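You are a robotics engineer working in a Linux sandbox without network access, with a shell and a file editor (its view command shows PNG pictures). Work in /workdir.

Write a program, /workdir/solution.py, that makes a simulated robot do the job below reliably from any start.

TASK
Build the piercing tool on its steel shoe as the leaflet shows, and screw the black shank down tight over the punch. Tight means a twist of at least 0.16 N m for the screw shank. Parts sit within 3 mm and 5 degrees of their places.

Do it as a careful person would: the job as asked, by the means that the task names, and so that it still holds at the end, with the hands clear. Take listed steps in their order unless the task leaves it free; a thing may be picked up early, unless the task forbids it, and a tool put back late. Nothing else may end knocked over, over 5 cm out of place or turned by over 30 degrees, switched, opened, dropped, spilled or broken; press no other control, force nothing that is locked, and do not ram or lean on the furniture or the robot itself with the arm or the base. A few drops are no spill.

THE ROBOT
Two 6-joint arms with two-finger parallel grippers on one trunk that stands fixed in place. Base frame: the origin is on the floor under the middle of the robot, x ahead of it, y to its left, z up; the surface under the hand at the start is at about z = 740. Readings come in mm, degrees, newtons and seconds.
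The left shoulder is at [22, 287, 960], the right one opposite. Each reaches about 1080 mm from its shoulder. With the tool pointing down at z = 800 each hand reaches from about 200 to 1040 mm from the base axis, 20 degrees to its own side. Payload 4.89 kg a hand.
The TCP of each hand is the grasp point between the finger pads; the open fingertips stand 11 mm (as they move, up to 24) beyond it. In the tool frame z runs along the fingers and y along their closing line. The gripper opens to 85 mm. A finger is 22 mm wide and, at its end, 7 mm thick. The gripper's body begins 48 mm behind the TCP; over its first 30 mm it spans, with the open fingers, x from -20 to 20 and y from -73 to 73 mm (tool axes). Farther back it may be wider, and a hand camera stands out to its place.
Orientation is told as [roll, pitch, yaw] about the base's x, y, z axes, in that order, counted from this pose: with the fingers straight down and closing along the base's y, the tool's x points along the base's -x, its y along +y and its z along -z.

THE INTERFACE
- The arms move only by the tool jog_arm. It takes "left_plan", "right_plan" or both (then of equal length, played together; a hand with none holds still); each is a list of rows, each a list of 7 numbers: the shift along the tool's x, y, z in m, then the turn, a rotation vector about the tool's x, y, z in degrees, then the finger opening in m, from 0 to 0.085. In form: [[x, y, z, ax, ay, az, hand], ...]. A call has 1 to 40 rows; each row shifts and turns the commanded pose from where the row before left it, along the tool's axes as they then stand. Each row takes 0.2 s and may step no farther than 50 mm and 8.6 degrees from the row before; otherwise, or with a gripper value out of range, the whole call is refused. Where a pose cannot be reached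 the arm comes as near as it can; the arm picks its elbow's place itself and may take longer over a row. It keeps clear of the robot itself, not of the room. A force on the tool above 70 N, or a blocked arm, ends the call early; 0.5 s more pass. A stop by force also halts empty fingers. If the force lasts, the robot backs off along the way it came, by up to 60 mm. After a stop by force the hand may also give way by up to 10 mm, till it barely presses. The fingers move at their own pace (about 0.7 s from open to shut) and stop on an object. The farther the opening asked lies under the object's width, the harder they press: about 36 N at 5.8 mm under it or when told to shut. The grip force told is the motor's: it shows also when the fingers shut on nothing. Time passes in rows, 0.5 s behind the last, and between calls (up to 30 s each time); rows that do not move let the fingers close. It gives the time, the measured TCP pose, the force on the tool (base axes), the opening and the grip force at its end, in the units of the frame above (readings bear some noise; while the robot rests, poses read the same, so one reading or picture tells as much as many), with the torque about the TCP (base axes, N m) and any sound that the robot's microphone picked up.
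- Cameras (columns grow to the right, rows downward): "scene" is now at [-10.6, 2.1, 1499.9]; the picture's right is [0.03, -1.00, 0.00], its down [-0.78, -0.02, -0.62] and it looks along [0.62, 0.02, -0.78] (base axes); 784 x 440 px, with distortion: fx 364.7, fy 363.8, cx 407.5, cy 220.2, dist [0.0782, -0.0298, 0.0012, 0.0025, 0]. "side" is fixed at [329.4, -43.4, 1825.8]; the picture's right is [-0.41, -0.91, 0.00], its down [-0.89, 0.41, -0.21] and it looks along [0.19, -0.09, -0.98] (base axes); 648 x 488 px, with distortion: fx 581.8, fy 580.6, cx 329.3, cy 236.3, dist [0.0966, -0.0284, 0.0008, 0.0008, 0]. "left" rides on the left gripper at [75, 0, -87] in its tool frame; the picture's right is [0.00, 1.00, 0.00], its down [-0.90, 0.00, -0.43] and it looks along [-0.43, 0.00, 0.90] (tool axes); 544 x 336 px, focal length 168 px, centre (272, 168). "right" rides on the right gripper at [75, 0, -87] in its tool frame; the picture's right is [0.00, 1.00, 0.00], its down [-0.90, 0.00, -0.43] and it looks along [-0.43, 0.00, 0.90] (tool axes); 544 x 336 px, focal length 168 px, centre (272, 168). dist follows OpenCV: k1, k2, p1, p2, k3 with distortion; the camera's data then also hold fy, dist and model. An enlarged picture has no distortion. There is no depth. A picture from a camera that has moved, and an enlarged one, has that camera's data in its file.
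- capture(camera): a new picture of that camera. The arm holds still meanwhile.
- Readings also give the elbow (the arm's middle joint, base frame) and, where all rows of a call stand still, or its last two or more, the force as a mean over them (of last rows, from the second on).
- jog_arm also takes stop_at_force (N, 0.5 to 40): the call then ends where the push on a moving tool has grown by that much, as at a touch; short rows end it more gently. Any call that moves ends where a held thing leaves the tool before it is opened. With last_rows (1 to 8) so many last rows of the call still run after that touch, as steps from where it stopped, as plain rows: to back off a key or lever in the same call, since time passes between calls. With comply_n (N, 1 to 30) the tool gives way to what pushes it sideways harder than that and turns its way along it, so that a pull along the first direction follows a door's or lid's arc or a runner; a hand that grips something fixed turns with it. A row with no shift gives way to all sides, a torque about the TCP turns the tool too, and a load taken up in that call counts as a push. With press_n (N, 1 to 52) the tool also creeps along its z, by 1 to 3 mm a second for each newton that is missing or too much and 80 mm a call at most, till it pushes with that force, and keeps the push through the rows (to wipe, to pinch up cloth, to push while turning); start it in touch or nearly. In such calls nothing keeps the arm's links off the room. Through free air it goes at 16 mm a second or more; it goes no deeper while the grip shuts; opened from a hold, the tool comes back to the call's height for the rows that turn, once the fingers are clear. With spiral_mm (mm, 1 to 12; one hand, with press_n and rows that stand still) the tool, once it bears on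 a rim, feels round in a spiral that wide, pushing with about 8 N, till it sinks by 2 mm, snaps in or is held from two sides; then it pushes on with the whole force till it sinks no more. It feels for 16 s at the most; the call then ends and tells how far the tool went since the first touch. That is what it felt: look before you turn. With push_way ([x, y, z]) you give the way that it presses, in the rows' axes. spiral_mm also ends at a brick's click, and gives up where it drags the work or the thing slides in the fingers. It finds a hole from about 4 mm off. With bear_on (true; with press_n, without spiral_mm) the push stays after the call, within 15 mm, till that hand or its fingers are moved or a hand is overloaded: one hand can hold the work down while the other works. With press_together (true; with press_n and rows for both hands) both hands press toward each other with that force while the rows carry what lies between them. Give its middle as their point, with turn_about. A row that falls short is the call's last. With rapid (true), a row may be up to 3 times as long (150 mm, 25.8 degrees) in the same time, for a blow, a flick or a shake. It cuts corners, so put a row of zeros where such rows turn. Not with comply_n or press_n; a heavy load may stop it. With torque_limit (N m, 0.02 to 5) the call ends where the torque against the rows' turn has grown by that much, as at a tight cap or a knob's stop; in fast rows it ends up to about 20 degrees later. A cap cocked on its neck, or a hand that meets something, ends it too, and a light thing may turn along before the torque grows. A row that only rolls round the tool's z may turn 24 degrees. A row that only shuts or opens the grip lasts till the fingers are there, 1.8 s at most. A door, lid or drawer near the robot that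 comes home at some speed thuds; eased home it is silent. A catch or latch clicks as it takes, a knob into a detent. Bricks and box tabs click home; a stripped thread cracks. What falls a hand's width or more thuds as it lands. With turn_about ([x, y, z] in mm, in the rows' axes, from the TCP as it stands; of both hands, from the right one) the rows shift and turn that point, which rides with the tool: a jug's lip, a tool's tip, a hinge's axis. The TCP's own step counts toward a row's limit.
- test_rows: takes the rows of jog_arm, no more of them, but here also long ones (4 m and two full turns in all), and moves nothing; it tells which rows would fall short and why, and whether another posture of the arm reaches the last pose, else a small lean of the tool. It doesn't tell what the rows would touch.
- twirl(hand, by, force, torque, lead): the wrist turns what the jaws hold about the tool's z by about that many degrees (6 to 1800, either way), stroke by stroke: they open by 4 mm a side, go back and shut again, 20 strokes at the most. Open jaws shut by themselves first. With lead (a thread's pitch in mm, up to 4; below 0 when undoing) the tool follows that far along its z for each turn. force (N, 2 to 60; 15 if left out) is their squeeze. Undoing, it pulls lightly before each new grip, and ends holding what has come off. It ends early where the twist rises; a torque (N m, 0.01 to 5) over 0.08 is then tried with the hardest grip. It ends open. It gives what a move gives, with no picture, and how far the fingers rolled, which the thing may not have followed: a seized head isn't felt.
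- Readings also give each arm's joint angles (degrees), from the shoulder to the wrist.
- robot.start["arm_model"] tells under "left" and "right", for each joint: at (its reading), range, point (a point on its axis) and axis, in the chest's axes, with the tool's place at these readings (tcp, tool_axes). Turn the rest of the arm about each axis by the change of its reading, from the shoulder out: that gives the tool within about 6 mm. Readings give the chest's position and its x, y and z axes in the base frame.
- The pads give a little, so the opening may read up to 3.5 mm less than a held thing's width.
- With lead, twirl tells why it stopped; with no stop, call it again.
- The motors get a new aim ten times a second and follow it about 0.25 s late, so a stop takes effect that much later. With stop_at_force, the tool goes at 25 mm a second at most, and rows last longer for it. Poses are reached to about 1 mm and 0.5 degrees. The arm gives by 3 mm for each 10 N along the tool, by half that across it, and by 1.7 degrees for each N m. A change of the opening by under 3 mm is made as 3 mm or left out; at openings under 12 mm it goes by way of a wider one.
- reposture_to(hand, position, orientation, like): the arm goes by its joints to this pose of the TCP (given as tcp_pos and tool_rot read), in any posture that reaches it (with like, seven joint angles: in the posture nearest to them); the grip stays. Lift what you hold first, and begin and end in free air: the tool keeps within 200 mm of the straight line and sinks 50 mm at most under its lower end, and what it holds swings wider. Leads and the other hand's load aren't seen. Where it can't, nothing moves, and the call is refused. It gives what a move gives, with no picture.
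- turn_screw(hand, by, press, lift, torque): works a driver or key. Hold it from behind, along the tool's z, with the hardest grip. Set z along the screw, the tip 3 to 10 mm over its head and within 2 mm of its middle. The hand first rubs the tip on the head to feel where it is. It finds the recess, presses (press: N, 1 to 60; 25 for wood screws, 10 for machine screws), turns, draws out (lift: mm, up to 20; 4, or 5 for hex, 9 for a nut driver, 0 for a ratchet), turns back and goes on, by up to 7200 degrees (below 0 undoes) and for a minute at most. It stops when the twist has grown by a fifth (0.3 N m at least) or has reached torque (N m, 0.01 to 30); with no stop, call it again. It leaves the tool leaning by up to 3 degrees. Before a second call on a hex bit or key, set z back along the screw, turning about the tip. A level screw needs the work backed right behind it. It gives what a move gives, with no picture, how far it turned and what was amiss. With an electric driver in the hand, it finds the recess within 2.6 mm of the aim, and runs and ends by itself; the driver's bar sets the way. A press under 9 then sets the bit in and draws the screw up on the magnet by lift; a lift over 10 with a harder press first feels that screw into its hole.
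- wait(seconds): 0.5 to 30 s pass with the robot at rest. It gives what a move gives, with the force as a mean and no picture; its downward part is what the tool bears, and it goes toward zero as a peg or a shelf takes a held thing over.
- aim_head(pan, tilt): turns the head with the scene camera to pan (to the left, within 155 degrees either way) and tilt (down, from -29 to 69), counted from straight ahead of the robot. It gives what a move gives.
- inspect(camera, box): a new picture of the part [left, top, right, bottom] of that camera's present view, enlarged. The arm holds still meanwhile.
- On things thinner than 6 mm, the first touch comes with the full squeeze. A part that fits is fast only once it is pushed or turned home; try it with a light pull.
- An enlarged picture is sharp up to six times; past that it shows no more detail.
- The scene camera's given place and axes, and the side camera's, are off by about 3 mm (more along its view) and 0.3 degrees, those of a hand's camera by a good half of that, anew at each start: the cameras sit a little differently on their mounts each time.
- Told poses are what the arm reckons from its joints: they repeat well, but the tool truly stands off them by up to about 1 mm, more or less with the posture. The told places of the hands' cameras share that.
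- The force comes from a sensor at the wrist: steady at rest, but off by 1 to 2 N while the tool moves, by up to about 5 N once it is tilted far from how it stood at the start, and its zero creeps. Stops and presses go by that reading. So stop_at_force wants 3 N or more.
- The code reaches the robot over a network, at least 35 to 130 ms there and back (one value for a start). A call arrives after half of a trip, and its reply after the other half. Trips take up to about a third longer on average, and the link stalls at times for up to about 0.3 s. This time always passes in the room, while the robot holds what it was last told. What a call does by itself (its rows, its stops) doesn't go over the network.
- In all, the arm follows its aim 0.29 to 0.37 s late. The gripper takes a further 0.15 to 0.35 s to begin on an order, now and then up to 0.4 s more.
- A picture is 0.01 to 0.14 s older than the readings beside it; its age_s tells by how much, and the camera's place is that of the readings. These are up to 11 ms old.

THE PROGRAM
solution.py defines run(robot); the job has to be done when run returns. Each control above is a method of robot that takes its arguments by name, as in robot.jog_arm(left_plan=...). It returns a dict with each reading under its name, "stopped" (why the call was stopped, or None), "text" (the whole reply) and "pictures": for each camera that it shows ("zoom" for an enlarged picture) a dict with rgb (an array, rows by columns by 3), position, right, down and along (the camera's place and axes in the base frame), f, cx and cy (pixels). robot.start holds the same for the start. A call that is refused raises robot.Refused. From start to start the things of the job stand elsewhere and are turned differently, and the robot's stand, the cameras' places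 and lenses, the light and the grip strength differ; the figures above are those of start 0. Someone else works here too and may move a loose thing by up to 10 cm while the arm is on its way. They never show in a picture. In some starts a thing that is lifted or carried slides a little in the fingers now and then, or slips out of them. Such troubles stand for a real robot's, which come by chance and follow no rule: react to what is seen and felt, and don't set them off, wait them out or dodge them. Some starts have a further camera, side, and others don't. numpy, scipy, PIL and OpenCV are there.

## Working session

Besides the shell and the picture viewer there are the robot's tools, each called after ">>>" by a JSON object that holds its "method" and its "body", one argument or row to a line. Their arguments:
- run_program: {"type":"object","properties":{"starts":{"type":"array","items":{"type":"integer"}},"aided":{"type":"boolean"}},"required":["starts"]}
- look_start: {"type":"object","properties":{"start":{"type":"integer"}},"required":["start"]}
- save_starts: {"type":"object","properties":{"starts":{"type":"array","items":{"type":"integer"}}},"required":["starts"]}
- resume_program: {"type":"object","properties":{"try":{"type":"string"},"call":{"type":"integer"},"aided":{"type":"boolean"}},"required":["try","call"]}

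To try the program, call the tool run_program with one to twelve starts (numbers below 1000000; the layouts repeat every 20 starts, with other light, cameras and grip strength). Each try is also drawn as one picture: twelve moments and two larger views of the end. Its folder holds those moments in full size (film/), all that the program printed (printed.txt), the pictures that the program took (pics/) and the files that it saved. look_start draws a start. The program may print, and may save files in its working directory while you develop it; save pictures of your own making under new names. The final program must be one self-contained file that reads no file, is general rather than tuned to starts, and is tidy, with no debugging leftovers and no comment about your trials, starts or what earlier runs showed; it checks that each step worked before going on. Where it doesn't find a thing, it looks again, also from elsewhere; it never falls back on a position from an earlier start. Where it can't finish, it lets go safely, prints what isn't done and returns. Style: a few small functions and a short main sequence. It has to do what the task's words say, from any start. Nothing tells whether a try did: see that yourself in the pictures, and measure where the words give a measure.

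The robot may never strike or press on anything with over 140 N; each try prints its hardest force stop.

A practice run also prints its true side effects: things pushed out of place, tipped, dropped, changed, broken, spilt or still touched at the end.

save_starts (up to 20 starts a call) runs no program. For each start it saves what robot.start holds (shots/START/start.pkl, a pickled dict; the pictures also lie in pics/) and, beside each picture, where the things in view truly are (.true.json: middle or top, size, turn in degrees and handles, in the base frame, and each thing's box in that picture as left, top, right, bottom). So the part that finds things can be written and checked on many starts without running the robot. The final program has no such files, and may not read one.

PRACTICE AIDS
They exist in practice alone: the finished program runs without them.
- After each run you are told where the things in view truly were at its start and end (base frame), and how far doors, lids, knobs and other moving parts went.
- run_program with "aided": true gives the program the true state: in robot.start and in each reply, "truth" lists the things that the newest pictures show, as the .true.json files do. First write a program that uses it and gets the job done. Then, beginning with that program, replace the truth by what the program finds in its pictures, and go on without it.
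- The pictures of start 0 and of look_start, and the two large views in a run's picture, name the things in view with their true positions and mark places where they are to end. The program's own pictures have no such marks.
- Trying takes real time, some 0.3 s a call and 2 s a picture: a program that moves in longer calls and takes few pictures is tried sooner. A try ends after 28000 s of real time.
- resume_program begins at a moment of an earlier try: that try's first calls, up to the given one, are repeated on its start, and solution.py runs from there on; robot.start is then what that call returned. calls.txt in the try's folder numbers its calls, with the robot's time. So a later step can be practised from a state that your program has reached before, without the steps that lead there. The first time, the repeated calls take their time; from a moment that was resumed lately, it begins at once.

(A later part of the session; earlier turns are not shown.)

```bash
cd /workdir && cat src/a_shapes.py src/b_vision.py
```

```text
"""Builds the piercing tool on its steel shoe and screws the shank down tight.

Lengths are in mm, angles in degrees, poses are 4 x 4 matrices in the base frame.
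A hand's frame has z up along the fingers, y along their closing line and the camera at -x.
"""
import itertools
from collections import Counter

import cv2
import numpy as np
from numpy.lib.stride_tricks import sliding_window_view
from numpy.linalg import inv, norm
from scipy.ndimage import map_coordinates, maximum_filter
from scipy.optimize import minimize
from scipy.spatial import KDTree
from scipy.spatial.transform import Rotation

TABLE = 740.0


# ---------------------------------------------------------------- poses

def pose(x=0.0, y=0.0, z=0.0, yaw=0.0, pitch=0.0, roll=0.0):
    T = np.eye(4)
    if yaw or pitch or roll:
        T[:3, :3] = Rotation.from_euler("ZYX", [yaw, pitch, roll], degrees=True).as_matrix()
    T[:3, 3] = x, y, z
    return T


def numbers(T):
    return np.r_[T[:3, 3], Rotation.from_matrix(T[:3, :3]).as_euler("ZYX", degrees=True)]


def carry(T, points):
    return points @ T[:3, :3].T + T[:3, 3]


def raised(T, height):
    return pose(z=height) @ T


def tilt(T):
    return np.degrees(np.arccos(np.clip(T[2, 2], -1, 1)))


def grid(*spans, step=2.0):
    return np.array(list(itertools.product(*[np.arange(-(n // step), n // step + 1) * step for n in spans])))


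def bearing(vector):
    return np.degrees(np.arctan2(vector[1], vector[0]))


# ---------------------------------------------------------------- parts

def ring(r, z, x=0.0, y=0.0):
    """An edge is a row of points, each followed by its tangent."""
    a = np.linspace(0, 2 * np.pi, int(16 + 2 * r), endpoint=False)
    return np.c_[x + r * np.cos(a), y + r * np.sin(a), z + 0 * a, -np.sin(a), np.cos(a), 0 * a]


def line(a, b):
    way = np.subtract(b, a)
    points = np.linspace(a, b, int(12 + norm(way) / 6))[1:-1]
    return np.c_[points, np.tile(way / norm(way), (len(points), 1))]


def bore(r, z, x=0.0, y=0.0):
    return np.r_[ring(r + 1, z, x, y), ring(r, z - np.sign(z - 1), x, y)]


def outline(x, y, z):
    corners = [(x, y, z), (-x, y, z), (-x, -y, z), (x, -y, z)]
    return np.vstack([line(corners[i - 1], corners[i]) for i in range(4)])


# least and most log(red / blue), and most log(brightness / that of the surroundings)
STEEL, BLACK, BLUE, GOLD, ANY = (-.35, .65, 9), (-.4, .6, -.25), (-9, -.3, 9), (.4, 9, 9), (-9, 9, 9)


class Shape:
    """A thing as it stands upright, with its foot at the origin.

    marks: its edges; hull: points on its surface; depth: how far below its top it is gripped;
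    hold: how far above its foot it is gripped to stand it up; laid: its tilt as it is laid out.
    """
    flat = two_way = False

    def __init__(self, height, marks, surface, colour=STEEL, depth=0, hold=15, laid=0):
        self.height, self.mid, self.marks = height, np.array([0, 0, height / 2]), np.vstack(marks)
        self.hull = np.vstack([self.marks[:, :3], surface])
        self.colour, self.depth, self.hold, self.laid = colour, depth, hold, laid
        self.radius = norm(self.hull - self.mid, axis=1).max()

    def resting(self, turn):
        """Its pose on the plane z = 0, with its middle over the origin."""
        T = turn @ pose(*-self.mid)
        return raised(T, -carry(T, self.hull)[:, 2].min())

    def edges(self, eye):
        """The edges and outlines that show from an eye in its own frame."""
        return self.marks


class Round(Shape):
    """A stack of cylinders (radius, from, to); lying is its tilt when it lies."""

    def __init__(self, height, stack, marks, lying=90, **more):
        hoops = [ring(r, z)[:, :3] for r, a, b in stack for z in np.linspace(a, b, int(b - a) // 8 + 2)]
        super().__init__(height, marks, np.vstack(hoops), **more)
        self.stack, self.lying, self.two_way = stack, lying, len(stack) == 1

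    def turns(self, fineness, as_laid=False):
        """Its attitudes, in steps that move its far ends by about that many mm."""
        step, most = np.degrees(fineness / self.radius), 90 if self.two_way else 180
        pitches = [self.laid] if as_laid else np.linspace(0, most, int(most / step) + 2)
        return [pose(yaw=yaw, pitch=pitch) for pitch in pitches
                for yaw in np.arange(0, 360, step / (abs(np.sin(np.radians(pitch))) + 1e-9))]

    def edges(self, eye):
        edges = [self.marks]
        for r, z0, z1 in self.stack:
            edges += [ring(r, z0), ring(r, z1)]
            if norm(eye[:2]) > r:
                for a in np.radians(bearing(eye)) + np.arccos(r / norm(eye[:2])) * np.array([-1, 1]):
                    edges.append(line(*[(r * np.cos(a), r * np.sin(a), z) for z in (z0, z1)]))
        edges = np.vstack(edges)
        sight = eye - edges[:, :3]
        rays = edges[:, :3] + np.geomspace(1, 50, 12)[:, None, None] * sight / norm(sight, axis=1)[:, None]
        radius, z = np.hypot(rays[..., 0], rays[..., 1]), rays[..., 2]
        hidden = np.any([(radius < r - .1) & (z > z0) & (z < z1) for r, z0, z1 in self.stack], axis=(0, 1))
        return edges[~hidden]


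class Slab(Shape):
    """A box that reaches x and y to either side, with bores (radius, x, y), and more edges above and below."""
    flat = True

    def __init__(self, x, y, height, bores, above=(), below=(), **more):
        self.half, self.two_way = np.array([x, y]), not above
        self.rims = [outline(x, y, z) for z in (0, height)]
        holes = [[bore(r, z, *place) for r, *place in bores] for z in (0, height)]
        self.underside = np.vstack([self.rims[0], *holes[0], *below])
        self.corners = np.vstack([line((a, b, 0), (a, b, height)) for a in (-x, x) for b in (-y, y)])
        surface = np.r_[grid(x, y, 0, step=12) + (0, 0, height), self.rims[0][:, :3]]
        super().__init__(height, [self.rims[1], *holes[1], *above], surface, **more)

    def turns(self, fineness, as_laid=False):
        step = np.degrees(fineness / self.radius)
        rolls = np.linspace(0, 180 if self.two_way else 360, 4 * int(90 / step / 10 + .5) // (1 + self.two_way) + 1)[:-1]
        leans = [(0, 0)] if as_laid else itertools.product(np.linspace(0, 90, int(30 / step) + 1), rolls)
        return [pose(0, 0, 0, yaw, pitch, roll) for pitch, roll in leans
                for yaw in np.arange(0, 360, step / max(.3, np.cos(np.radians(pitch))))]

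    def edges(self, eye):
        facing = np.cross(eye - self.rims[0][:, :3], self.rims[0][:, 3:])[:, 2] > 20
        edges = [self.underside if eye[2] < -20 else self.rims[0][facing],
                 self.marks if eye[2] > self.height + 20 else self.rims[1][facing]]
        if abs(eye[2]) < norm(eye) / 3:
            edges.append(self.corners[(self.corners[:, :2] * eye[:2] > self.half ** 2).any(1)])
        return np.vstack(edges)


SHAPES = {
    "leaflet": Shape(0, [line((0, -210, 0), (0, 210, 0))] + [line((0, y, 0), (30, y, 60)) for y in (-210, 210)],
                     [(x, y, 2 * x) for x in range(0, 140, 7) for y in range(-210, 211, 6)]),
    "shoe": Slab(49.5, 87.5, 25, [(13.85, 0, 0), (8.25, 0, 55), (8.25, 0, -55), (5.25, 31, -26)]),
    "block": Slab(90.5, 27.5, 30, [(8.6, -63, 0), (8.6, -21, 0), (4.6, 21, 0), (5.6, 63, 0)], colour=ANY),
    "stripper": Slab(69.5, 18.5, 12, [(8.4, -55, 0), (8.4, 55, 0), (4.5, 0, 0)], depth=9.5),
    "plate": Slab(73.5, 21.5, 14, [(11.25, -55, 0), (11.25, 55, 0)], [ring(12.5, 21), ring(11.5, 22), bore(4.25, 22)],
                  [bore(4.25, 0)], depth=11.5),
    "pin": Round(30, [(5, .8, 29.2)], [ring(4.2, 0), ring(4.2, 30)], colour=BLACK, depth=11),
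    "button": Round(24, [(13.5, .8, 23.2)], [ring(12.7, 0), ring(12.7, 24), bore(4.25, 0), bore(4.25, 24)], depth=11),
    "pillar": Round(113, [(8, 1.5, 111.5)], [ring(6.5, 0), ring(6.5, 113)], depth=26, hold=53),
    "spring": Round(32, [(15, 0, 32)], [ring(8.5, 0), ring(8.5, 32)], colour=BLUE, depth=18, hold=17),
    "bush": Round(23, [(11, .8, 13), (15, 13, 22.2)], [ring(10.2, 0), ring(14.2, 23), bore(8.3, 0), bore(8.3, 23)],
                  colour=GOLD, depth=9, hold=17),
    "punch": Round(74, [(4, .5, 62), (7, 62, 73.2)], [ring(6.2, 74)], 87, colour=GOLD, depth=11, hold=63),
    "shank": Round(48, [(18, 1, 21), (12.5, 22, 46)], [ring(10.5, 48), ring(12.5, 0)], 102,
                   colour=BLACK, depth=40, hold=16, laid=102.1),
}


class Thing:
    """A shape at a pose; below the height rim it is hidden in a hole."""

    def __init__(self, kind, T, rim=0.0):
        self.kind, self.shape, self.T, self.rim = kind, SHAPES[kind], T, rim
        self.mid = carry(T, self.shape.mid)

    def at(self, T):
        return Thing(self.kind, T, self.rim)

    def shifted(self, by):
        return self.at(pose(*by) @ self.T)

    def hull(self):
        return carry(self.T, self.shape.hull)

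    def edges(self, view):
        edges = self.shape.edges(carry(inv(self.T), view.eye))
        return edges[carry(self.T, edges[:, :3])[:, 2] > self.rim]

    def distance(self, other):
        """How far their middles are apart, and up to 10 mm more for how their axes differ."""
        a, b = self.T[:3, 2], other.T[:3, 2]
        return norm(self.mid - other.mid) + 5 * min(norm(a - b), norm(a + b) if self.shape.two_way else 2)

    def alike(self):
        """Its poses that look the same; of a round thing that leans, those in which its y axis is level."""
        ways = [self.T, self.T @ pose(z=self.shape.height, pitch=180)][:1 + self.shape.two_way]
        if self.shape.flat or abs(self.T[2, 2]) > .995:
            return [self.at(T @ pose(yaw=yaw)) for T in ways for yaw in range(0, 360, 180 if self.shape.flat else 15)]
        return [self.at(T @ pose(yaw=bearing(T[2]) + yaw)) for T in ways for yaw in (0, 180)]



# ---------------------------------------------------------------- vision

def edge_strength(tensor, du, dv):
    """How much more the picture changes across the direction (du, dv) than along it."""
    a, b, c = tensor
    across = np.maximum(a * dv * dv - 2 * b * du * dv + c * du * du, 0)
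    along = np.maximum(a + c - across, 0)
    return np.log((np.sqrt(across) + .02) / (np.sqrt(along) + .02))


def sample(image, uv):
    u, v = np.rint(uv).astype(int).clip(0, np.subtract(image.shape[1::-1], 1)).T
    return image[v, u]


class View:
    """A picture and its pinhole camera; fix corrects the camera's told pose."""

    def __init__(self, picture, fix=np.eye(4)):
        self.rgb, self.f = picture["rgb"], picture["f"]
        self.centre = np.array([picture["cx"], picture["cy"]]) - .5
        self.told, self.tensors = np.eye(4), {}
        self.told[:3] = np.transpose([picture[key] for key in ("right", "down", "along", "position")])
        self.correct(fix)

    def correct(self, fix):
        T = self.told @ fix
        self.axes, self.eye = T[:3, :3], T[:3, 3]

    def pixels(self, points):
        local = (points - self.eye) @ self.axes
        return local[..., :2] / local[..., 2:] * self.f + self.centre

    def project(self, edges, T):
        """Pixels and directions of edges, for one pose or for many."""
        turn, shift = np.swapaxes(T[..., :3, :3], -1, -2), T[..., None, :3, 3]
        uv = self.pixels(edges[:, :3] @ turn + shift)
        way = self.pixels((edges[:, :3] + .1 * edges[:, 3:]) @ turn + shift) - uv
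        return np.moveaxis(uv, -1, 0), np.moveaxis(way / norm(way, axis=-1, keepdims=True), -1, 0)

    def tensor(self, blur):
        if blur not in self.tensors:
            image = cv2.GaussianBlur(np.log(self.rgb.astype(np.float32) + 20), (0, 0), blur)
            gu, gv = (cv2.Sobel(image, -1, *order) * blur / 8 for order in ((1, 0), (0, 1)))
            self.tensors[blur] = [(gu * gu).mean(2), (gu * gv).mean(2), (gv * gv).mean(2)]
        return self.tensors[blur]

    def strengths(self, edges, T, blur=1.0):
        """About 0 for each edge point that the picture does not show, and 1 to 2 for the others."""
        (u, v), way = self.project(edges, T)
        tensor = [map_coordinates(layer, [v, u], order=1) for layer in self.tensor(blur)]
        return edge_strength(tensor, *way)

    def score(self, thing, blur=1.0, mask=None):
        """The share of a thing's edges that show, taken in the direction in which it is least."""
        edges, ways = thing.edges(self), np.arange(6) * np.pi / 6
        uv, way = self.project(edges, thing.T)
        weights = (np.c_[np.cos(ways), np.sin(ways)] @ way) ** 2
        kept = weights if mask is None else weights * sample(mask, uv.T)
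        shown = kept @ np.tanh(self.strengths(edges, thing.T, blur))
        return (shown / np.maximum(kept.sum(1), .8 * weights.sum(1) + 1e-9)).min()

    def has_colour(self, thing):
        uv = self.pixels(carry(thing.T, thing.edges(self)[:, :3]))
        *inner, outer = (sample(self.rgb, k * uv + (1 - k) * uv.mean(0)) for k in (.4, .6, .8, 1.7))
        inside, outside = np.log(np.mean(inner, (0, 1)) + 5), np.log(np.median(outer, 0) + 5)
        bluest, reddest, lightest = thing.shape.colour
        return bluest < inside[0] - inside[2] < reddest and (inside - outside).mean() < lightest


def fit(views, thing, span, pivot=None, stiff=0.0):
    """Moves a thing onto its edges in the pictures; gives it with its score.

    span: how far it may go in x, y, z, yaw, pitch and roll of the pivot's frame.
    """
    pivot = pose(*thing.mid) if pivot is None else pivot
    free = np.flatnonzero(span)
    span, rest = np.take(span, free), inv(pivot) @ thing.T

    def moved(offsets):
        full = np.zeros((len(offsets), 6))
        full[:, free] = offsets
        D = np.tile(np.eye(4), (len(full), 1, 1))
        D[:, :3, :3], D[:, :3, 3] = Rotation.from_euler("ZYX", full[:, 3:], degrees=True).as_matrix(), full[:, :3]
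        return pivot @ D @ rest

    def costs(offsets, edges, blur):
        T = moved(offsets)
        shown = np.mean([view.strengths(e, T, blur).mean(1) for view, e in zip(views, edges)], 0)
        return stiff * np.log1p(offsets ** 2).sum(1) - shown

    def cost_and_slope(q, edges, blur):
        c = costs(q + np.r_[[0 * q], np.eye(len(q)) * .02, np.eye(len(q)) * -.02], edges, blur)
        return c[0], (c[1:len(q) + 1] - c[len(q) + 1:]) / .04

    coarse = round(max(1., .6 * views[0].f / norm(thing.mid - views[0].eye)), 1)
    starts = grid(*span * (len(span) < 4), step=1.5)
    q = starts[np.argmin(costs(starts, [thing.edges(view) for view in views], coarse))]
    for blur in sorted({coarse, max(1., coarse / 2), 1.}, reverse=True):
        edges = [thing.at(moved([q])[0]).edges(view) for view in views]
        q = minimize(cost_and_slope, q, (edges, blur), "L-BFGS-B", True, bounds=np.c_[-span - 1, span + 1],
                     options={"maxiter": 25}).x
    thing = thing.at(moved([q])[0])
    return thing, np.mean([view.score(thing) for view in views])


class Map(View):
    """Pictures from one place, redrawn as one that looks straight down, 1 mm a pixel on the table."""

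    def __init__(self, views, low, high):
        eye, corner = views[0].eye, np.subtract(low, 200)
        x, y = np.mgrid[corner[0]:high[0] + 250, corner[1]:high[1] + 200]
        rgba = np.zeros((*x.shape, 4), np.uint8)
        for view in views:
            uv = view.pixels(np.dstack([x, y, np.full(x.shape, TABLE)])).astype(np.float32)
            cv2.remap(cv2.cvtColor(view.rgb, cv2.COLOR_RGB2RGBA), uv, None, cv2.INTER_LINEAR, rgba,
                      cv2.BORDER_TRANSPARENT)
        cy, cx = eye[:2] - corner + .5
        super().__init__(dict(rgb=rgba[..., :3], f=eye[2] - TABLE, cx=cx, cy=cy, position=eye,
                              right=(0, 1, 0), down=(1, 0, 0), along=(0, 0, -1)))
        self.low, self.high, self.open = low, high, np.ones(x.shape, np.uint8)
        self.layers = np.tanh([edge_strength(self.tensor(1.6), np.cos(a), np.sin(a))
                               for a in np.arange(12, dtype=np.float32) * np.pi / 12])
        self.keep(cv2.erode(rgba[..., 3] // 255, np.ones((9, 9))))

    def keep(self, mask):
        """Leaves only the edges within a mask to be searched."""
        self.open *= mask
        self.layers *= mask

    def keep_changes(self, before):
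        """Leaves only what differs from an earlier map, or was hidden there."""
        now, then = (cv2.GaussianBlur(np.log(m.rgb.astype(np.float32) + 20), (0, 0), 1.5) for m in (self, before))
        changed = (abs(now - then).max(2) > .08) | (before.open == 0)
        self.keep(cv2.dilate(changed.astype(np.uint8), np.ones((7, 7))))

    def hide(self, *things):
        mask = np.ones_like(self.open)
        for thing in things:
            if thing.shape.flat:
                for u, v in self.project(thing.edges(self), thing.T)[0].T.astype(int):
                    cv2.circle(mask, (u, v), 3, 0, -1)
            else:
                border = cv2.convexHull(self.pixels(thing.hull()).astype(np.int32))
                cv2.fillConvexPoly(mask, border, 0)
                cv2.polylines(mask, [border], True, 0, 3)
        self.keep(mask)

    def matcher(self, point, shifts):
        """A function that tells how well a thing at this point matches when it is moved by each of the shifts."""
        steps = np.rint(self.pixels(point + shifts) - self.pixels(point)).astype(int)[:, ::-1]
        first = steps.min(0)
        windows = sliding_window_view(self.layers, np.ptp(steps, axis=0) + 1, axis=(1, 2))[..., ::2, ::2]

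        def matches(thing):
            edges = thing.edges(self)
            (u, v), (du, dv) = self.project(edges[::len(edges) // 60 + 1], thing.T)
            way = np.rint(np.arctan2(dv, du) * 12 / np.pi).astype(int) % 12
            corner = np.clip(np.rint([v, u]).T.astype(int) + first, 0, np.subtract(windows.shape[1:3], 1))
            return windows[(way, *corner.T)].mean(0)[tuple((steps - first).T // 2)]
        return matches


def search(charts, kind, turns, points, shifts):
    """Likely poses of a kind of thing: turned in any of these ways, with its middle near one of the points."""
    found = []
    for point in points:
        matchers = [chart.matcher(point, shifts) for chart in charts]
        for turn in turns:
            thing = Thing(kind, pose(*point) @ turn @ pose(*-SHAPES[kind].mid))
            scores = sum(matches(thing) for matches in matchers)
            found.append((scores.max(), thing.shifted(shifts[scores.argmax()])))
    found = [thing for _, thing in sorted(found, key=lambda pair: -pair[0])[:500]]
    return sorted(found, key=lambda thing: -sum(chart.score(thing, 1.6, chart.open) for chart in charts))


def scan(chart, kind, as_laid=True):
    """Likely poses of a kind of thing anywhere on a map: as it is laid out, or else turned any way."""
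    shape, shifts = SHAPES[kind], grid(40, 40, 0)
    level = TABLE + (carry(shape.resting(pose(pitch=shape.laid)), shape.mid)[2] if as_laid else 18)
    points = itertools.product(*[np.arange(a + 40, b + 30, 80) for a, b in zip(chart.low, chart.high)], [level])
    points = [point for point in np.array(list(points)) if sample(chart.open, chart.pixels(point + shifts)).any()]
    return search([chart], kind, shape.turns(3.5 if as_laid else 7, as_laid), points, shifts)
```

```bash
cd /workdir && cat src/c_arm.py src/d_cell.py src/f_find.py
```

```text
# ---------------------------------------------------------------- arms

class Trouble(Exception):
    """Something did not work, but may when it is tried again."""


def look(robot, camera, points, fix=np.eye(4)):
    """An enlarged picture of the place where these points are."""
    whole = View(robot.capture(camera=camera)["pictures"][camera])
    uv = whole.pixels(np.asarray(points, float))
    size = np.array(whole.rgb.shape[1::-1])
    box = np.r_[np.clip(uv.min(0) - 4, 0, size - 20), np.clip(uv.max(0) + 4, 20, size)]
    return View(robot.inspect(camera=camera, box=box.astype(int).tolist())["pictures"]["zoom"], fix)


def fingertips(gap):
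    """How far the fingertips stand beyond the TCP at this opening."""
    return np.sqrt(57.5 ** 2 - (gap / 2 - 5.5) ** 2) - 33


def clearance(hand, gap, points):
    """The room between points and a hand that comes down along its fingers."""
    x, y, z = carry(inv(hand), points).T
    g, tip = gap / 2, -fingertips(gap)
    boxes = [(-11, 11, g, g + 7.5, tip - 1), (-11, 11, g, g + 15, tip + 8), (-20, 20, g, g + 31, tip + 35),
             (-20, 20, 0, 73, 45), (-45, 45, 0, 73, 75), (-100, -44, 0, 30, 62)]
    return min(np.hypot(x - x.clip(x0, x1), abs(y) - abs(y).clip(y0, y1))[z > z0].min(initial=99)
               for x0, x1, y0, y1, z0 in boxes)


class Arm:
    FLIP = np.array([-1, 1, -1])  # from the hand's frame to the tool's
    UNDERSIDE = np.array([(0, y, -25) for y in (-35, 0, 35)]
                         + [(x, y, 45) for x in (-85, -40, 0, 30) for y in (-55, 0, 55)])

    def __init__(self, robot, side):
        self.robot, self.side, self.sign = robot, side, 1 if side == "left" else -1
        self.base = np.add(robot.start["chest position"], robot.start["arm_model"][side]["point"][0])[:2]
        self.door, self.home = pose(500, 450 * self.sign, 1060), pose(450, 850 * self.sign, 1080, 30 * self.sign)
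        self.gap, self.fix, self.shoe = 60, np.eye(4), None
        self.read(robot.start)

    def read(self, reply):
        self.T = pose(*reply[self.side + "_tcp_pos"], *reply[self.side + "_tool_rot"][::-1])
        self.width = reply[self.side + "_grip_width"]
        return reply.get("stopped")

    def rows(self, goals, step, turn):
        rows, T = [], self.T
        for goal in goals:
            a, b = numbers(T), numbers(goal)
            count = int(max(norm((b - a)[:3]) / step, norm((b - a)[3:]) / turn)) + 1
            for between in np.linspace(a, b, count + 1)[1:]:
                D, T = inv(T) @ pose(*between), pose(*between)
                rotation = Rotation.from_matrix(D[:3, :3]).as_rotvec(degrees=True)
                rows.append(np.r_[D[:3, 3] * self.FLIP / 1000, rotation * self.FLIP, self.gap / 1000].tolist())
        return rows

    def jog(self, rows, **options):
        """Plays rows and then one that stands still; tells whether they ran to their end."""
        rows = rows + [[0] * 6 + [self.gap / 1000]]
        return not any(self.read(self.robot.jog_arm(**{self.side + "_plan": rows[i:i + 40]}, **options))
                       for i in range(0, len(rows), 40))

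    def move(self, *goals, step=45, **options):
        return self.jog(self.rows(goals, step, 7), **options)

    def fingers(self, gap):
        self.gap = gap
        self.jog([])

    def reaches(self, *goals):
        rows = self.rows(goals, 2000, 60)
        return "every row is in reach" in self.robot.test_rows(**{self.side + "_plan": rows})["text"]

    def feel(self):
        """Presses down lightly and feels round in a spiral until the held part sinks."""
        self.jog(self.rows([self.T] * 4, 1, 1), press_n=10, spiral_mm=4, push_way=(-self.T[2, :3] * self.FLIP).tolist())

    def twirl(self, way, torque):
        """Screws what is between the fingers down (way 1) or up (-1); tells why that ended."""
        for _ in range(4):
            if stopped := self.read(self.robot.twirl(hand=self.side, by=1400 * way, torque=torque, lead=2 * way)):
                return stopped
        return ""

    def look_at(self, thing, margin=12):
        corners = itertools.product((-margin, margin), (-margin, margin), (0,))
        hull = thing.hull()
        return look(self.robot, self.side, np.vstack([hull[hull[:, 2] > thing.rim] + c for c in corners]), self.fix)




# ---------------------------------------------------------------- grasps

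LEAN = 62  # the hand's pitch when it stands a part up


class Grasp:
    """A hand at a point of a part; with the hand at that pitch, the part is turned as in rest and can be put down."""

    def __init__(self, part, floor, point, pitch=0, rest=np.eye(4)):
        self.part, self.rest, self.gap = part, rest, 0
        self.width = np.ptp(carry(rest, part.shape.hull)[:, 1])
        from_top = abs(pitch) < 20 and tilt(rest) == 0
        self.is_direct = from_top and not point[0]
        frame = part.T @ pose(*point) @ inv(rest) @ pose(pitch=pitch)
        sag, roll, upright, z = frame[2]
        height, beyond = z - floor(frame[:3, 3]) - 1.5, 0 if from_top else 10
        self.is_sound = height > beyond / 4 and upright > .45 and sag < .67 and abs(roll) < .55
        beyond = min(beyond, (height - 11 * abs(sag) - (self.width / 2 + 7) * abs(roll)) / max(upright, .1))
        self.hand = frame @ pose(z=fingertips(self.width) - beyond)
        self.held = inv(self.hand) @ part.T

    def before(self, distance):
        """The hand's pose that far short of the part."""
        return self.hand @ pose(z=carry(self.held, self.part.shape.hull)[:, 2].max() + distance)


def grasps(part, floor):
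    """Groups of ways to grip a part: from its top, so as to stand it up, and so as to turn it or move it."""
    shape, ways = part.shape, part.alike()

    def group(points, pitch, rests=(np.eye(4),)):
        every = (Grasp(way, floor, point, pitch, rest) for way in ways for point in points for rest in rests)
        return [grasp for grasp in every if grasp.is_sound]

    top = shape.height - shape.depth
    sideways = [pose(yaw=yaw, pitch=pitch) for yaw in (-90, 90) for pitch in (-90, 90)]
    for pitch in (0, -15):
        yield group([(0, 0, top)], pitch)
    for x in (20, 40) if shape.flat else ():
        yield group([(-x, 0, top), (x, 0, top)], 0)
    yield group([(0, 0, shape.hold)], LEAN)
    if shape.flat:
        yield group([shape.mid], LEAN, [pose(pitch=-90)])
        yield group([(0, 0, shape.hull[:, 2].max() / 2)], LEAN, sideways)
        return
    _, z0, z1 = max(shape.stack)
    for places, pitch in itertools.product(([shape.hold], np.arange(z0 + 1, z1, 7)), (0, 28, -28, LEAN)):
        yield group([(0, 0, z) for z in places], pitch, [pose(pitch=-shape.lying), pose(pitch=shape.lying)])
    if shape.height < 70:
        yield group([(0, y, shape.height / 2) for y in (0, -8, 8)], 0, sideways)


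# ---------------------------------------------------------------- the bench

class Bench:
    """What stands where, and the two arms, of which one works while the other is parked."""

    def __init__(self, robot):
        self.robot, self.arms, self.arm = robot, [Arm(robot, "left"), Arm(robot, "right")], None
        self.fixed, self.loose, self.grasp, self.first_map = [], [], None, None
        self.offset = np.zeros(3)  # from where the head sees things to where the hands do

    def missing(self):
        return KIT - Counter(thing.kind for thing in self.fixed + self.loose)

    def is_new(self, thing, *views):
        """Whether a match may be a part of this kit that is not yet known."""
        return (-420 < (thing.mid - self.fixed[0].mid)[1] < 550 and any(view.has_colour(thing) for view in views)
                and all(thing.distance(other) > 7 for other in self.fixed + self.loose if other.kind == thing.kind))

    def points(self, but=None):
        return np.vstack([np.zeros((0, 3))] + [thing.hull() for thing in self.fixed + self.loose if thing is not but])

    def floor(self, point, margin=5):
        """The height of the table, or of a flat thing, under a point."""
        tops = [thing.T[2, 3] + thing.shape.height for thing in self.fixed + self.loose
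                if thing.shape.flat and all(abs(carry(inv(thing.T), point)[:2]) < thing.shape.half + margin)]
        return max([TABLE] + [top for top in tops if top < point[2]])

    def nearest(self, *points):
        """The arms, the handier one for these points first."""
        return sorted(self.arms, key=lambda arm: max(norm(p[:2] - arm.base) for p in points) - 60 * (arm is self.arm))

    def use(self, arm):
        """Parks the working arm and brings in another, or none."""
        if self.arm not in (arm, None):
            self.arm.move(raised(self.arm.T, max(20, 920 - self.arm.T[2, 3])), self.arm.door, self.arm.home)
        if arm not in (self.arm, None):
            arm.move(arm.door)
        self.arm = arm

    def travel(self, goal):
        """Takes the hand, with what it holds, over whatever is in the way."""
        arm, heights = self.arm, np.full((200, 300), TABLE)
        body = arm.UNDERSIDE
        if self.grasp:
            body = np.r_[body, carry(self.grasp.held, self.grasp.part.shape.hull)]

        def cells(points):
            return tuple((points[:, :2] / 10 + (50, 150)).astype(int).T)

        def lowest(T):
            points = carry(T, body)
            return T[2, 3] + (heights[cells(points)] - points[:, 2]).max() + 25

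        points = self.points()
        np.maximum.at(heights, cells(points), points[:, 2])
        heights = maximum_filter(heights, 7)
        step = 28 if self.grasp else 45
        a, b = numbers(arm.T), numbers(goal)
        way = np.linspace(a, b, int(max(norm((b - a)[:2]) / step, norm((b - a)[3:]) / 7)) + 2)
        z = np.array([lowest(pose(*stop)) for stop in way]).clip(min(a[2], b[2]) if self.grasp else way[:, 2])
        z[0], z[-1] = max(z[0], a[2]), max(z[-1], b[2])
        way[:, 2] = np.minimum(np.maximum.accumulate(z), np.maximum.accumulate(z[::-1])[::-1])
        if not arm.move(*[pose(*stop) for stop in way], goal, step=step + 1):
            raise Trouble("the arm was stopped on its way")
        if norm((arm.T - goal)[:3, 3]) > 3:
            arm.move(goal, step=10)

    def choose(self, options, hands, gap, least, rise=40, but=None):
        """Of options with these hand poses, the one in reach that leaves the most room and the wrist at ease."""
        points, rated = self.points(but), []
        for option, hand in zip(options, hands):
            out = hand[:2, 3] - self.arm.base
            yaw, room = numbers(hand)[3], clearance(hand, gap, points)
            if room >= least and abs(yaw) < 166:
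                rated.append((abs(yaw - bearing(out) * (norm(out) > 850)) / 1000 - min(room, 10), option, hand))
        rated.sort(key=lambda entry: entry[0])
        return next((option for _, option, hand in rated if self.arm.reaches(raised(hand, rise), hand)), None)

# ---------------------------------------------------------------- finding things

KIT = Counter(block=1, plate=1, stripper=1, shank=1, spring=2, bush=2, button=1, pillar=2, punch=1, pin=1)
SLOTS = {"pillar": ((-63, -21, 21, 63), 6), "punch": ((-21, 21), 6), "pin": ((-63, 63), 20)}  # in the block


def corners(low, high):
    return list(itertools.product(*zip(low, high), (TABLE, TABLE + 60)))


def head_map(bench):
    bench.use(None)
    tiles = [corners((x, y), (x + 370, y + 620)) for x in (250, 590) for y in (-600, -20)]
    chart = Map([look(bench.robot, "scene", tile) for tile in tiles], (280, -560), (960, 600))
    chart.eye += bench.offset
    return chart


def hand_map(bench, hand, span):
    bench.travel(hand)
    low, high = hand[:2, 3] - span, hand[:2, 3] + span
    return Map([look(bench.robot, bench.arm.side, corners(low, high), bench.arm.fix)], low, high)


def maps(bench):
    """Maps of the whole table: from the head, and then from the hands."""
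    yield head_map(bench)
    for y, x in itertools.product((0, 320, -320), (760, 460)):
        bench.use(bench.arms[y < 0])
        yield hand_map(bench, pose(x, y, 1030), 200)


def guesses(bench, chart, kind, seat=None):
    """Scored poses of a part as it is laid out; given a seat, also of one that has fallen or is stuck over that."""
    expected, found = [], [] if kind in SLOTS else [scan(chart, kind)]
    if kind in SLOTS:
        places, z = SLOTS[kind]
        expected += [Thing(kind, block.T @ pose(x, 0, z), TABLE + 30)
                     for block in bench.loose if block.kind == "block" for x in places]
    if seat:
        found.append(scan(chart, kind, as_laid=False))
        expected += [seat.shifted((0, 0, z)) for z in np.arange(0, TABLE + 125 - seat.T[2, 3], 3) if seat.kind == kind]
    fits = [fit([chart], thing, (3, 3, 0, 0, 0, 0)) for thing in expected]
    for things in found:
        for thing in apart((thing for thing in things if bench.is_new(thing, chart)), 6, 8):
            thing, _ = fit([chart], thing, (1.5, 1.5, 0, 3, 0, 0))
            fits.append((thing, chart.score(thing, 1., chart.open)))
    return sorted((pair for pair in fits if bench.is_new(pair[0], chart)), key=lambda pair: -pair[1])


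def apart(things, distance, count, taken=()):
    """The first few things that differ by that distance from each other and from those already taken."""
    chosen = []
    for thing in things:
        if all(thing.distance(other) > distance for other in (*taken, *chosen)):
            chosen.append(thing)
        if len(chosen) == count:
            break
    return chosen


def examine(bench, guess, eye):
    """Looks from three sides for a part that was glimpsed from an eye; gives it as it truly lies, or None."""
    points = [eye + (guess.mid - eye) * (z - eye[2]) / (guess.mid - eye)[2] for z in TABLE + np.arange(14, 125, 26)]
    middle = guess.mid if guess.mid[2] > TABLE + 25 else points[1]
    bench.use(bench.nearest(middle)[0])
    charts = [hand_map(bench, pose(*middle[:2], 940, yaw), 100) for yaw in (-100, 0, 100)]
    for chart in charts:
        chart.hide(*bench.fixed, *bench.loose)
    found = search(charts, guess.kind, guess.shape.turns(5), points, grid(16, 16, 14))
    found = [thing for thing in found if thing.hull()[:, 2].min() > TABLE - 12 and bench.is_new(thing, *charts)]
    likely = apart(found, 6, 8)
    if guess.rim and charts[1].score(fit(charts, guess, (3, 3, 3, 0, 0, 0))[0]) > .3:
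        likely.insert(0, guess)
    return measure(bench, likely) if likely else None


def measure(bench, likely):
    """Looks closely from three sides; gives the best fit of these poses of a part, or None."""
    first, views = likely[0], []
    bench.use(bench.nearest(first.mid)[0])
    for yaw in (100, 0, -100):
        bench.travel(pose(*first.mid[:2], max(920, first.hull()[:, 2].max() + 75), yaw))
        views.append(bench.arm.look_at(first, 20))
    fits = [fit(views, thing, (4, 4, 4, *[0 if thing.rim else 15] * 3)) for thing in likely]
    for part, score in sorted(fits, key=lambda pair: -pair[1]):
        lowest = min(part.hull(), key=lambda point: point[2])
        is_sunk = lowest[2] < bench.floor((*lowest[:2], part.mid[2]), -8) - 4 and part.shape.flat
        if score > .3 and not is_sunk and bench.is_new(part, *views):
            upright = pose(*part.mid, bearing(part.T[:, 0])) @ pose(*-part.shape.mid)
            return part.at(upright) if tilt(part.T) < (2 if part.shape.flat else 5) else part


def take_stock(bench):
    """Notes the parts that plainly lie as they are laid out."""
    chart = bench.first_map = head_map(bench)
    chart.hide(*bench.fixed)
    for kind in bench.missing().elements():
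        for thing, score in guesses(bench, chart, kind)[:1]:
            if score > (.28 if thing.rim else .45):
                bench.loose.append(thing)
                chart.hide(thing)


def survey(bench, seat):
    """Checks the known parts and seeks the missing ones, first where the table has changed."""
    changes, tried = head_map(bench), {kind: [] for kind in KIT}
    changes.keep_changes(bench.first_map)
    for thing in list(bench.loose):
        if fit([changes], thing, (3, 3, 0, 0, 0, 0))[1] < .3:
            bench.loose.remove(thing)
            bench.loose += filter(None, [measure(bench, [thing])])
    for chart in itertools.chain([changes], maps(bench)):
        chart.hide(*bench.fixed, *bench.loose)
        for kind in bench.missing().elements():
            likely = [thing for thing, score in guesses(bench, chart, kind, seat) if score > .25]
            for guess in apart(likely, 30, 2, tried[kind]):
                tried[kind].append(guess)
                part = examine(bench, guess, chart.eye)
                if part:
                    bench.loose.append(part)
                    chart.hide(part)
                    break
        if not bench.missing():
            return


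def find(bench, seat):
    """A loose part for this seat."""
    if bench.missing():
        survey(bench, seat)
    parts = [thing for thing in bench.loose if thing.kind == seat.kind]
    if not parts:
        raise Trouble(f"the {seat.kind} is not to be seen")
    return min(parts, key=lambda part: norm((part.mid - seat.mid)[:2]))


def find_shoe(bench):
    """Finds the shoe and the leaflet behind it, and measures the shoe with both hands' cameras."""
    for chart in maps(bench):
        shoe, score = fit([chart], scan(chart, "shoe")[0], (1.5, 1.5, 0, 3, 0, 0))
        if score > .5:
            break
    else:
        raise Trouble("the shoe is not to be seen")
    behind = np.array([shoe.mid[0] + 210, shoe.mid[1], TABLE])
    leaflet = search([chart], "leaflet", [pose(yaw=yaw / 2) for yaw in range(-20, 21)], [behind], grid(40, 120, 0))[0]
    bench.fixed = [shoe, leaflet]
    for arm in bench.arms[::-1]:
        bench.use(arm)
        calibrate(bench, shoe)
    bench.offset += (bench.arm.shoe - shoe.T)[:3, 3]
    bench.fixed[0] = shoe.at(bench.arm.shoe)


def calibrate(bench, shoe):
    """Measures the shoe, and how the hand's camera truly sits, from three views of the shoe."""
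    arm, views = bench.arm, []
    for place in ((0, 0, 130, 0), (0, -25, 80, -80), (0, 25, 80, 80)):
        bench.travel(shoe.T @ pose(*place))
        views.append(arm.look_at(shoe))
        if len(views) == 1:
            shoe, _ = fit(views, shoe, (12, 12, 0, 3, 0, 0))

    def unpack(q):
        return pose(*q[:3], *q[3:6] / 3), shoe.T @ pose(q[6], q[7], 0, q[8])

    def cost(q, blur):
        fix, T = unpack(q)
        for view in views:
            view.correct(fix)
        return (.002 * q[:3] @ q[:3] + .02 * q[3:6] @ q[3:6]
                - sum(view.strengths(shoe.shape.marks, T, blur).mean() for view in views))

    q = np.zeros(9)
    for blur in (6., 3., 1.5, 1.):
        q = minimize(cost, q, (blur,), "L-BFGS-B", options={"eps": .01, "maxiter": 40}).x
    if cost(q, 1.) > -3:
        raise Trouble("the shoe is not where it was seen")
    arm.fix, arm.shoe = unpack(q)
```

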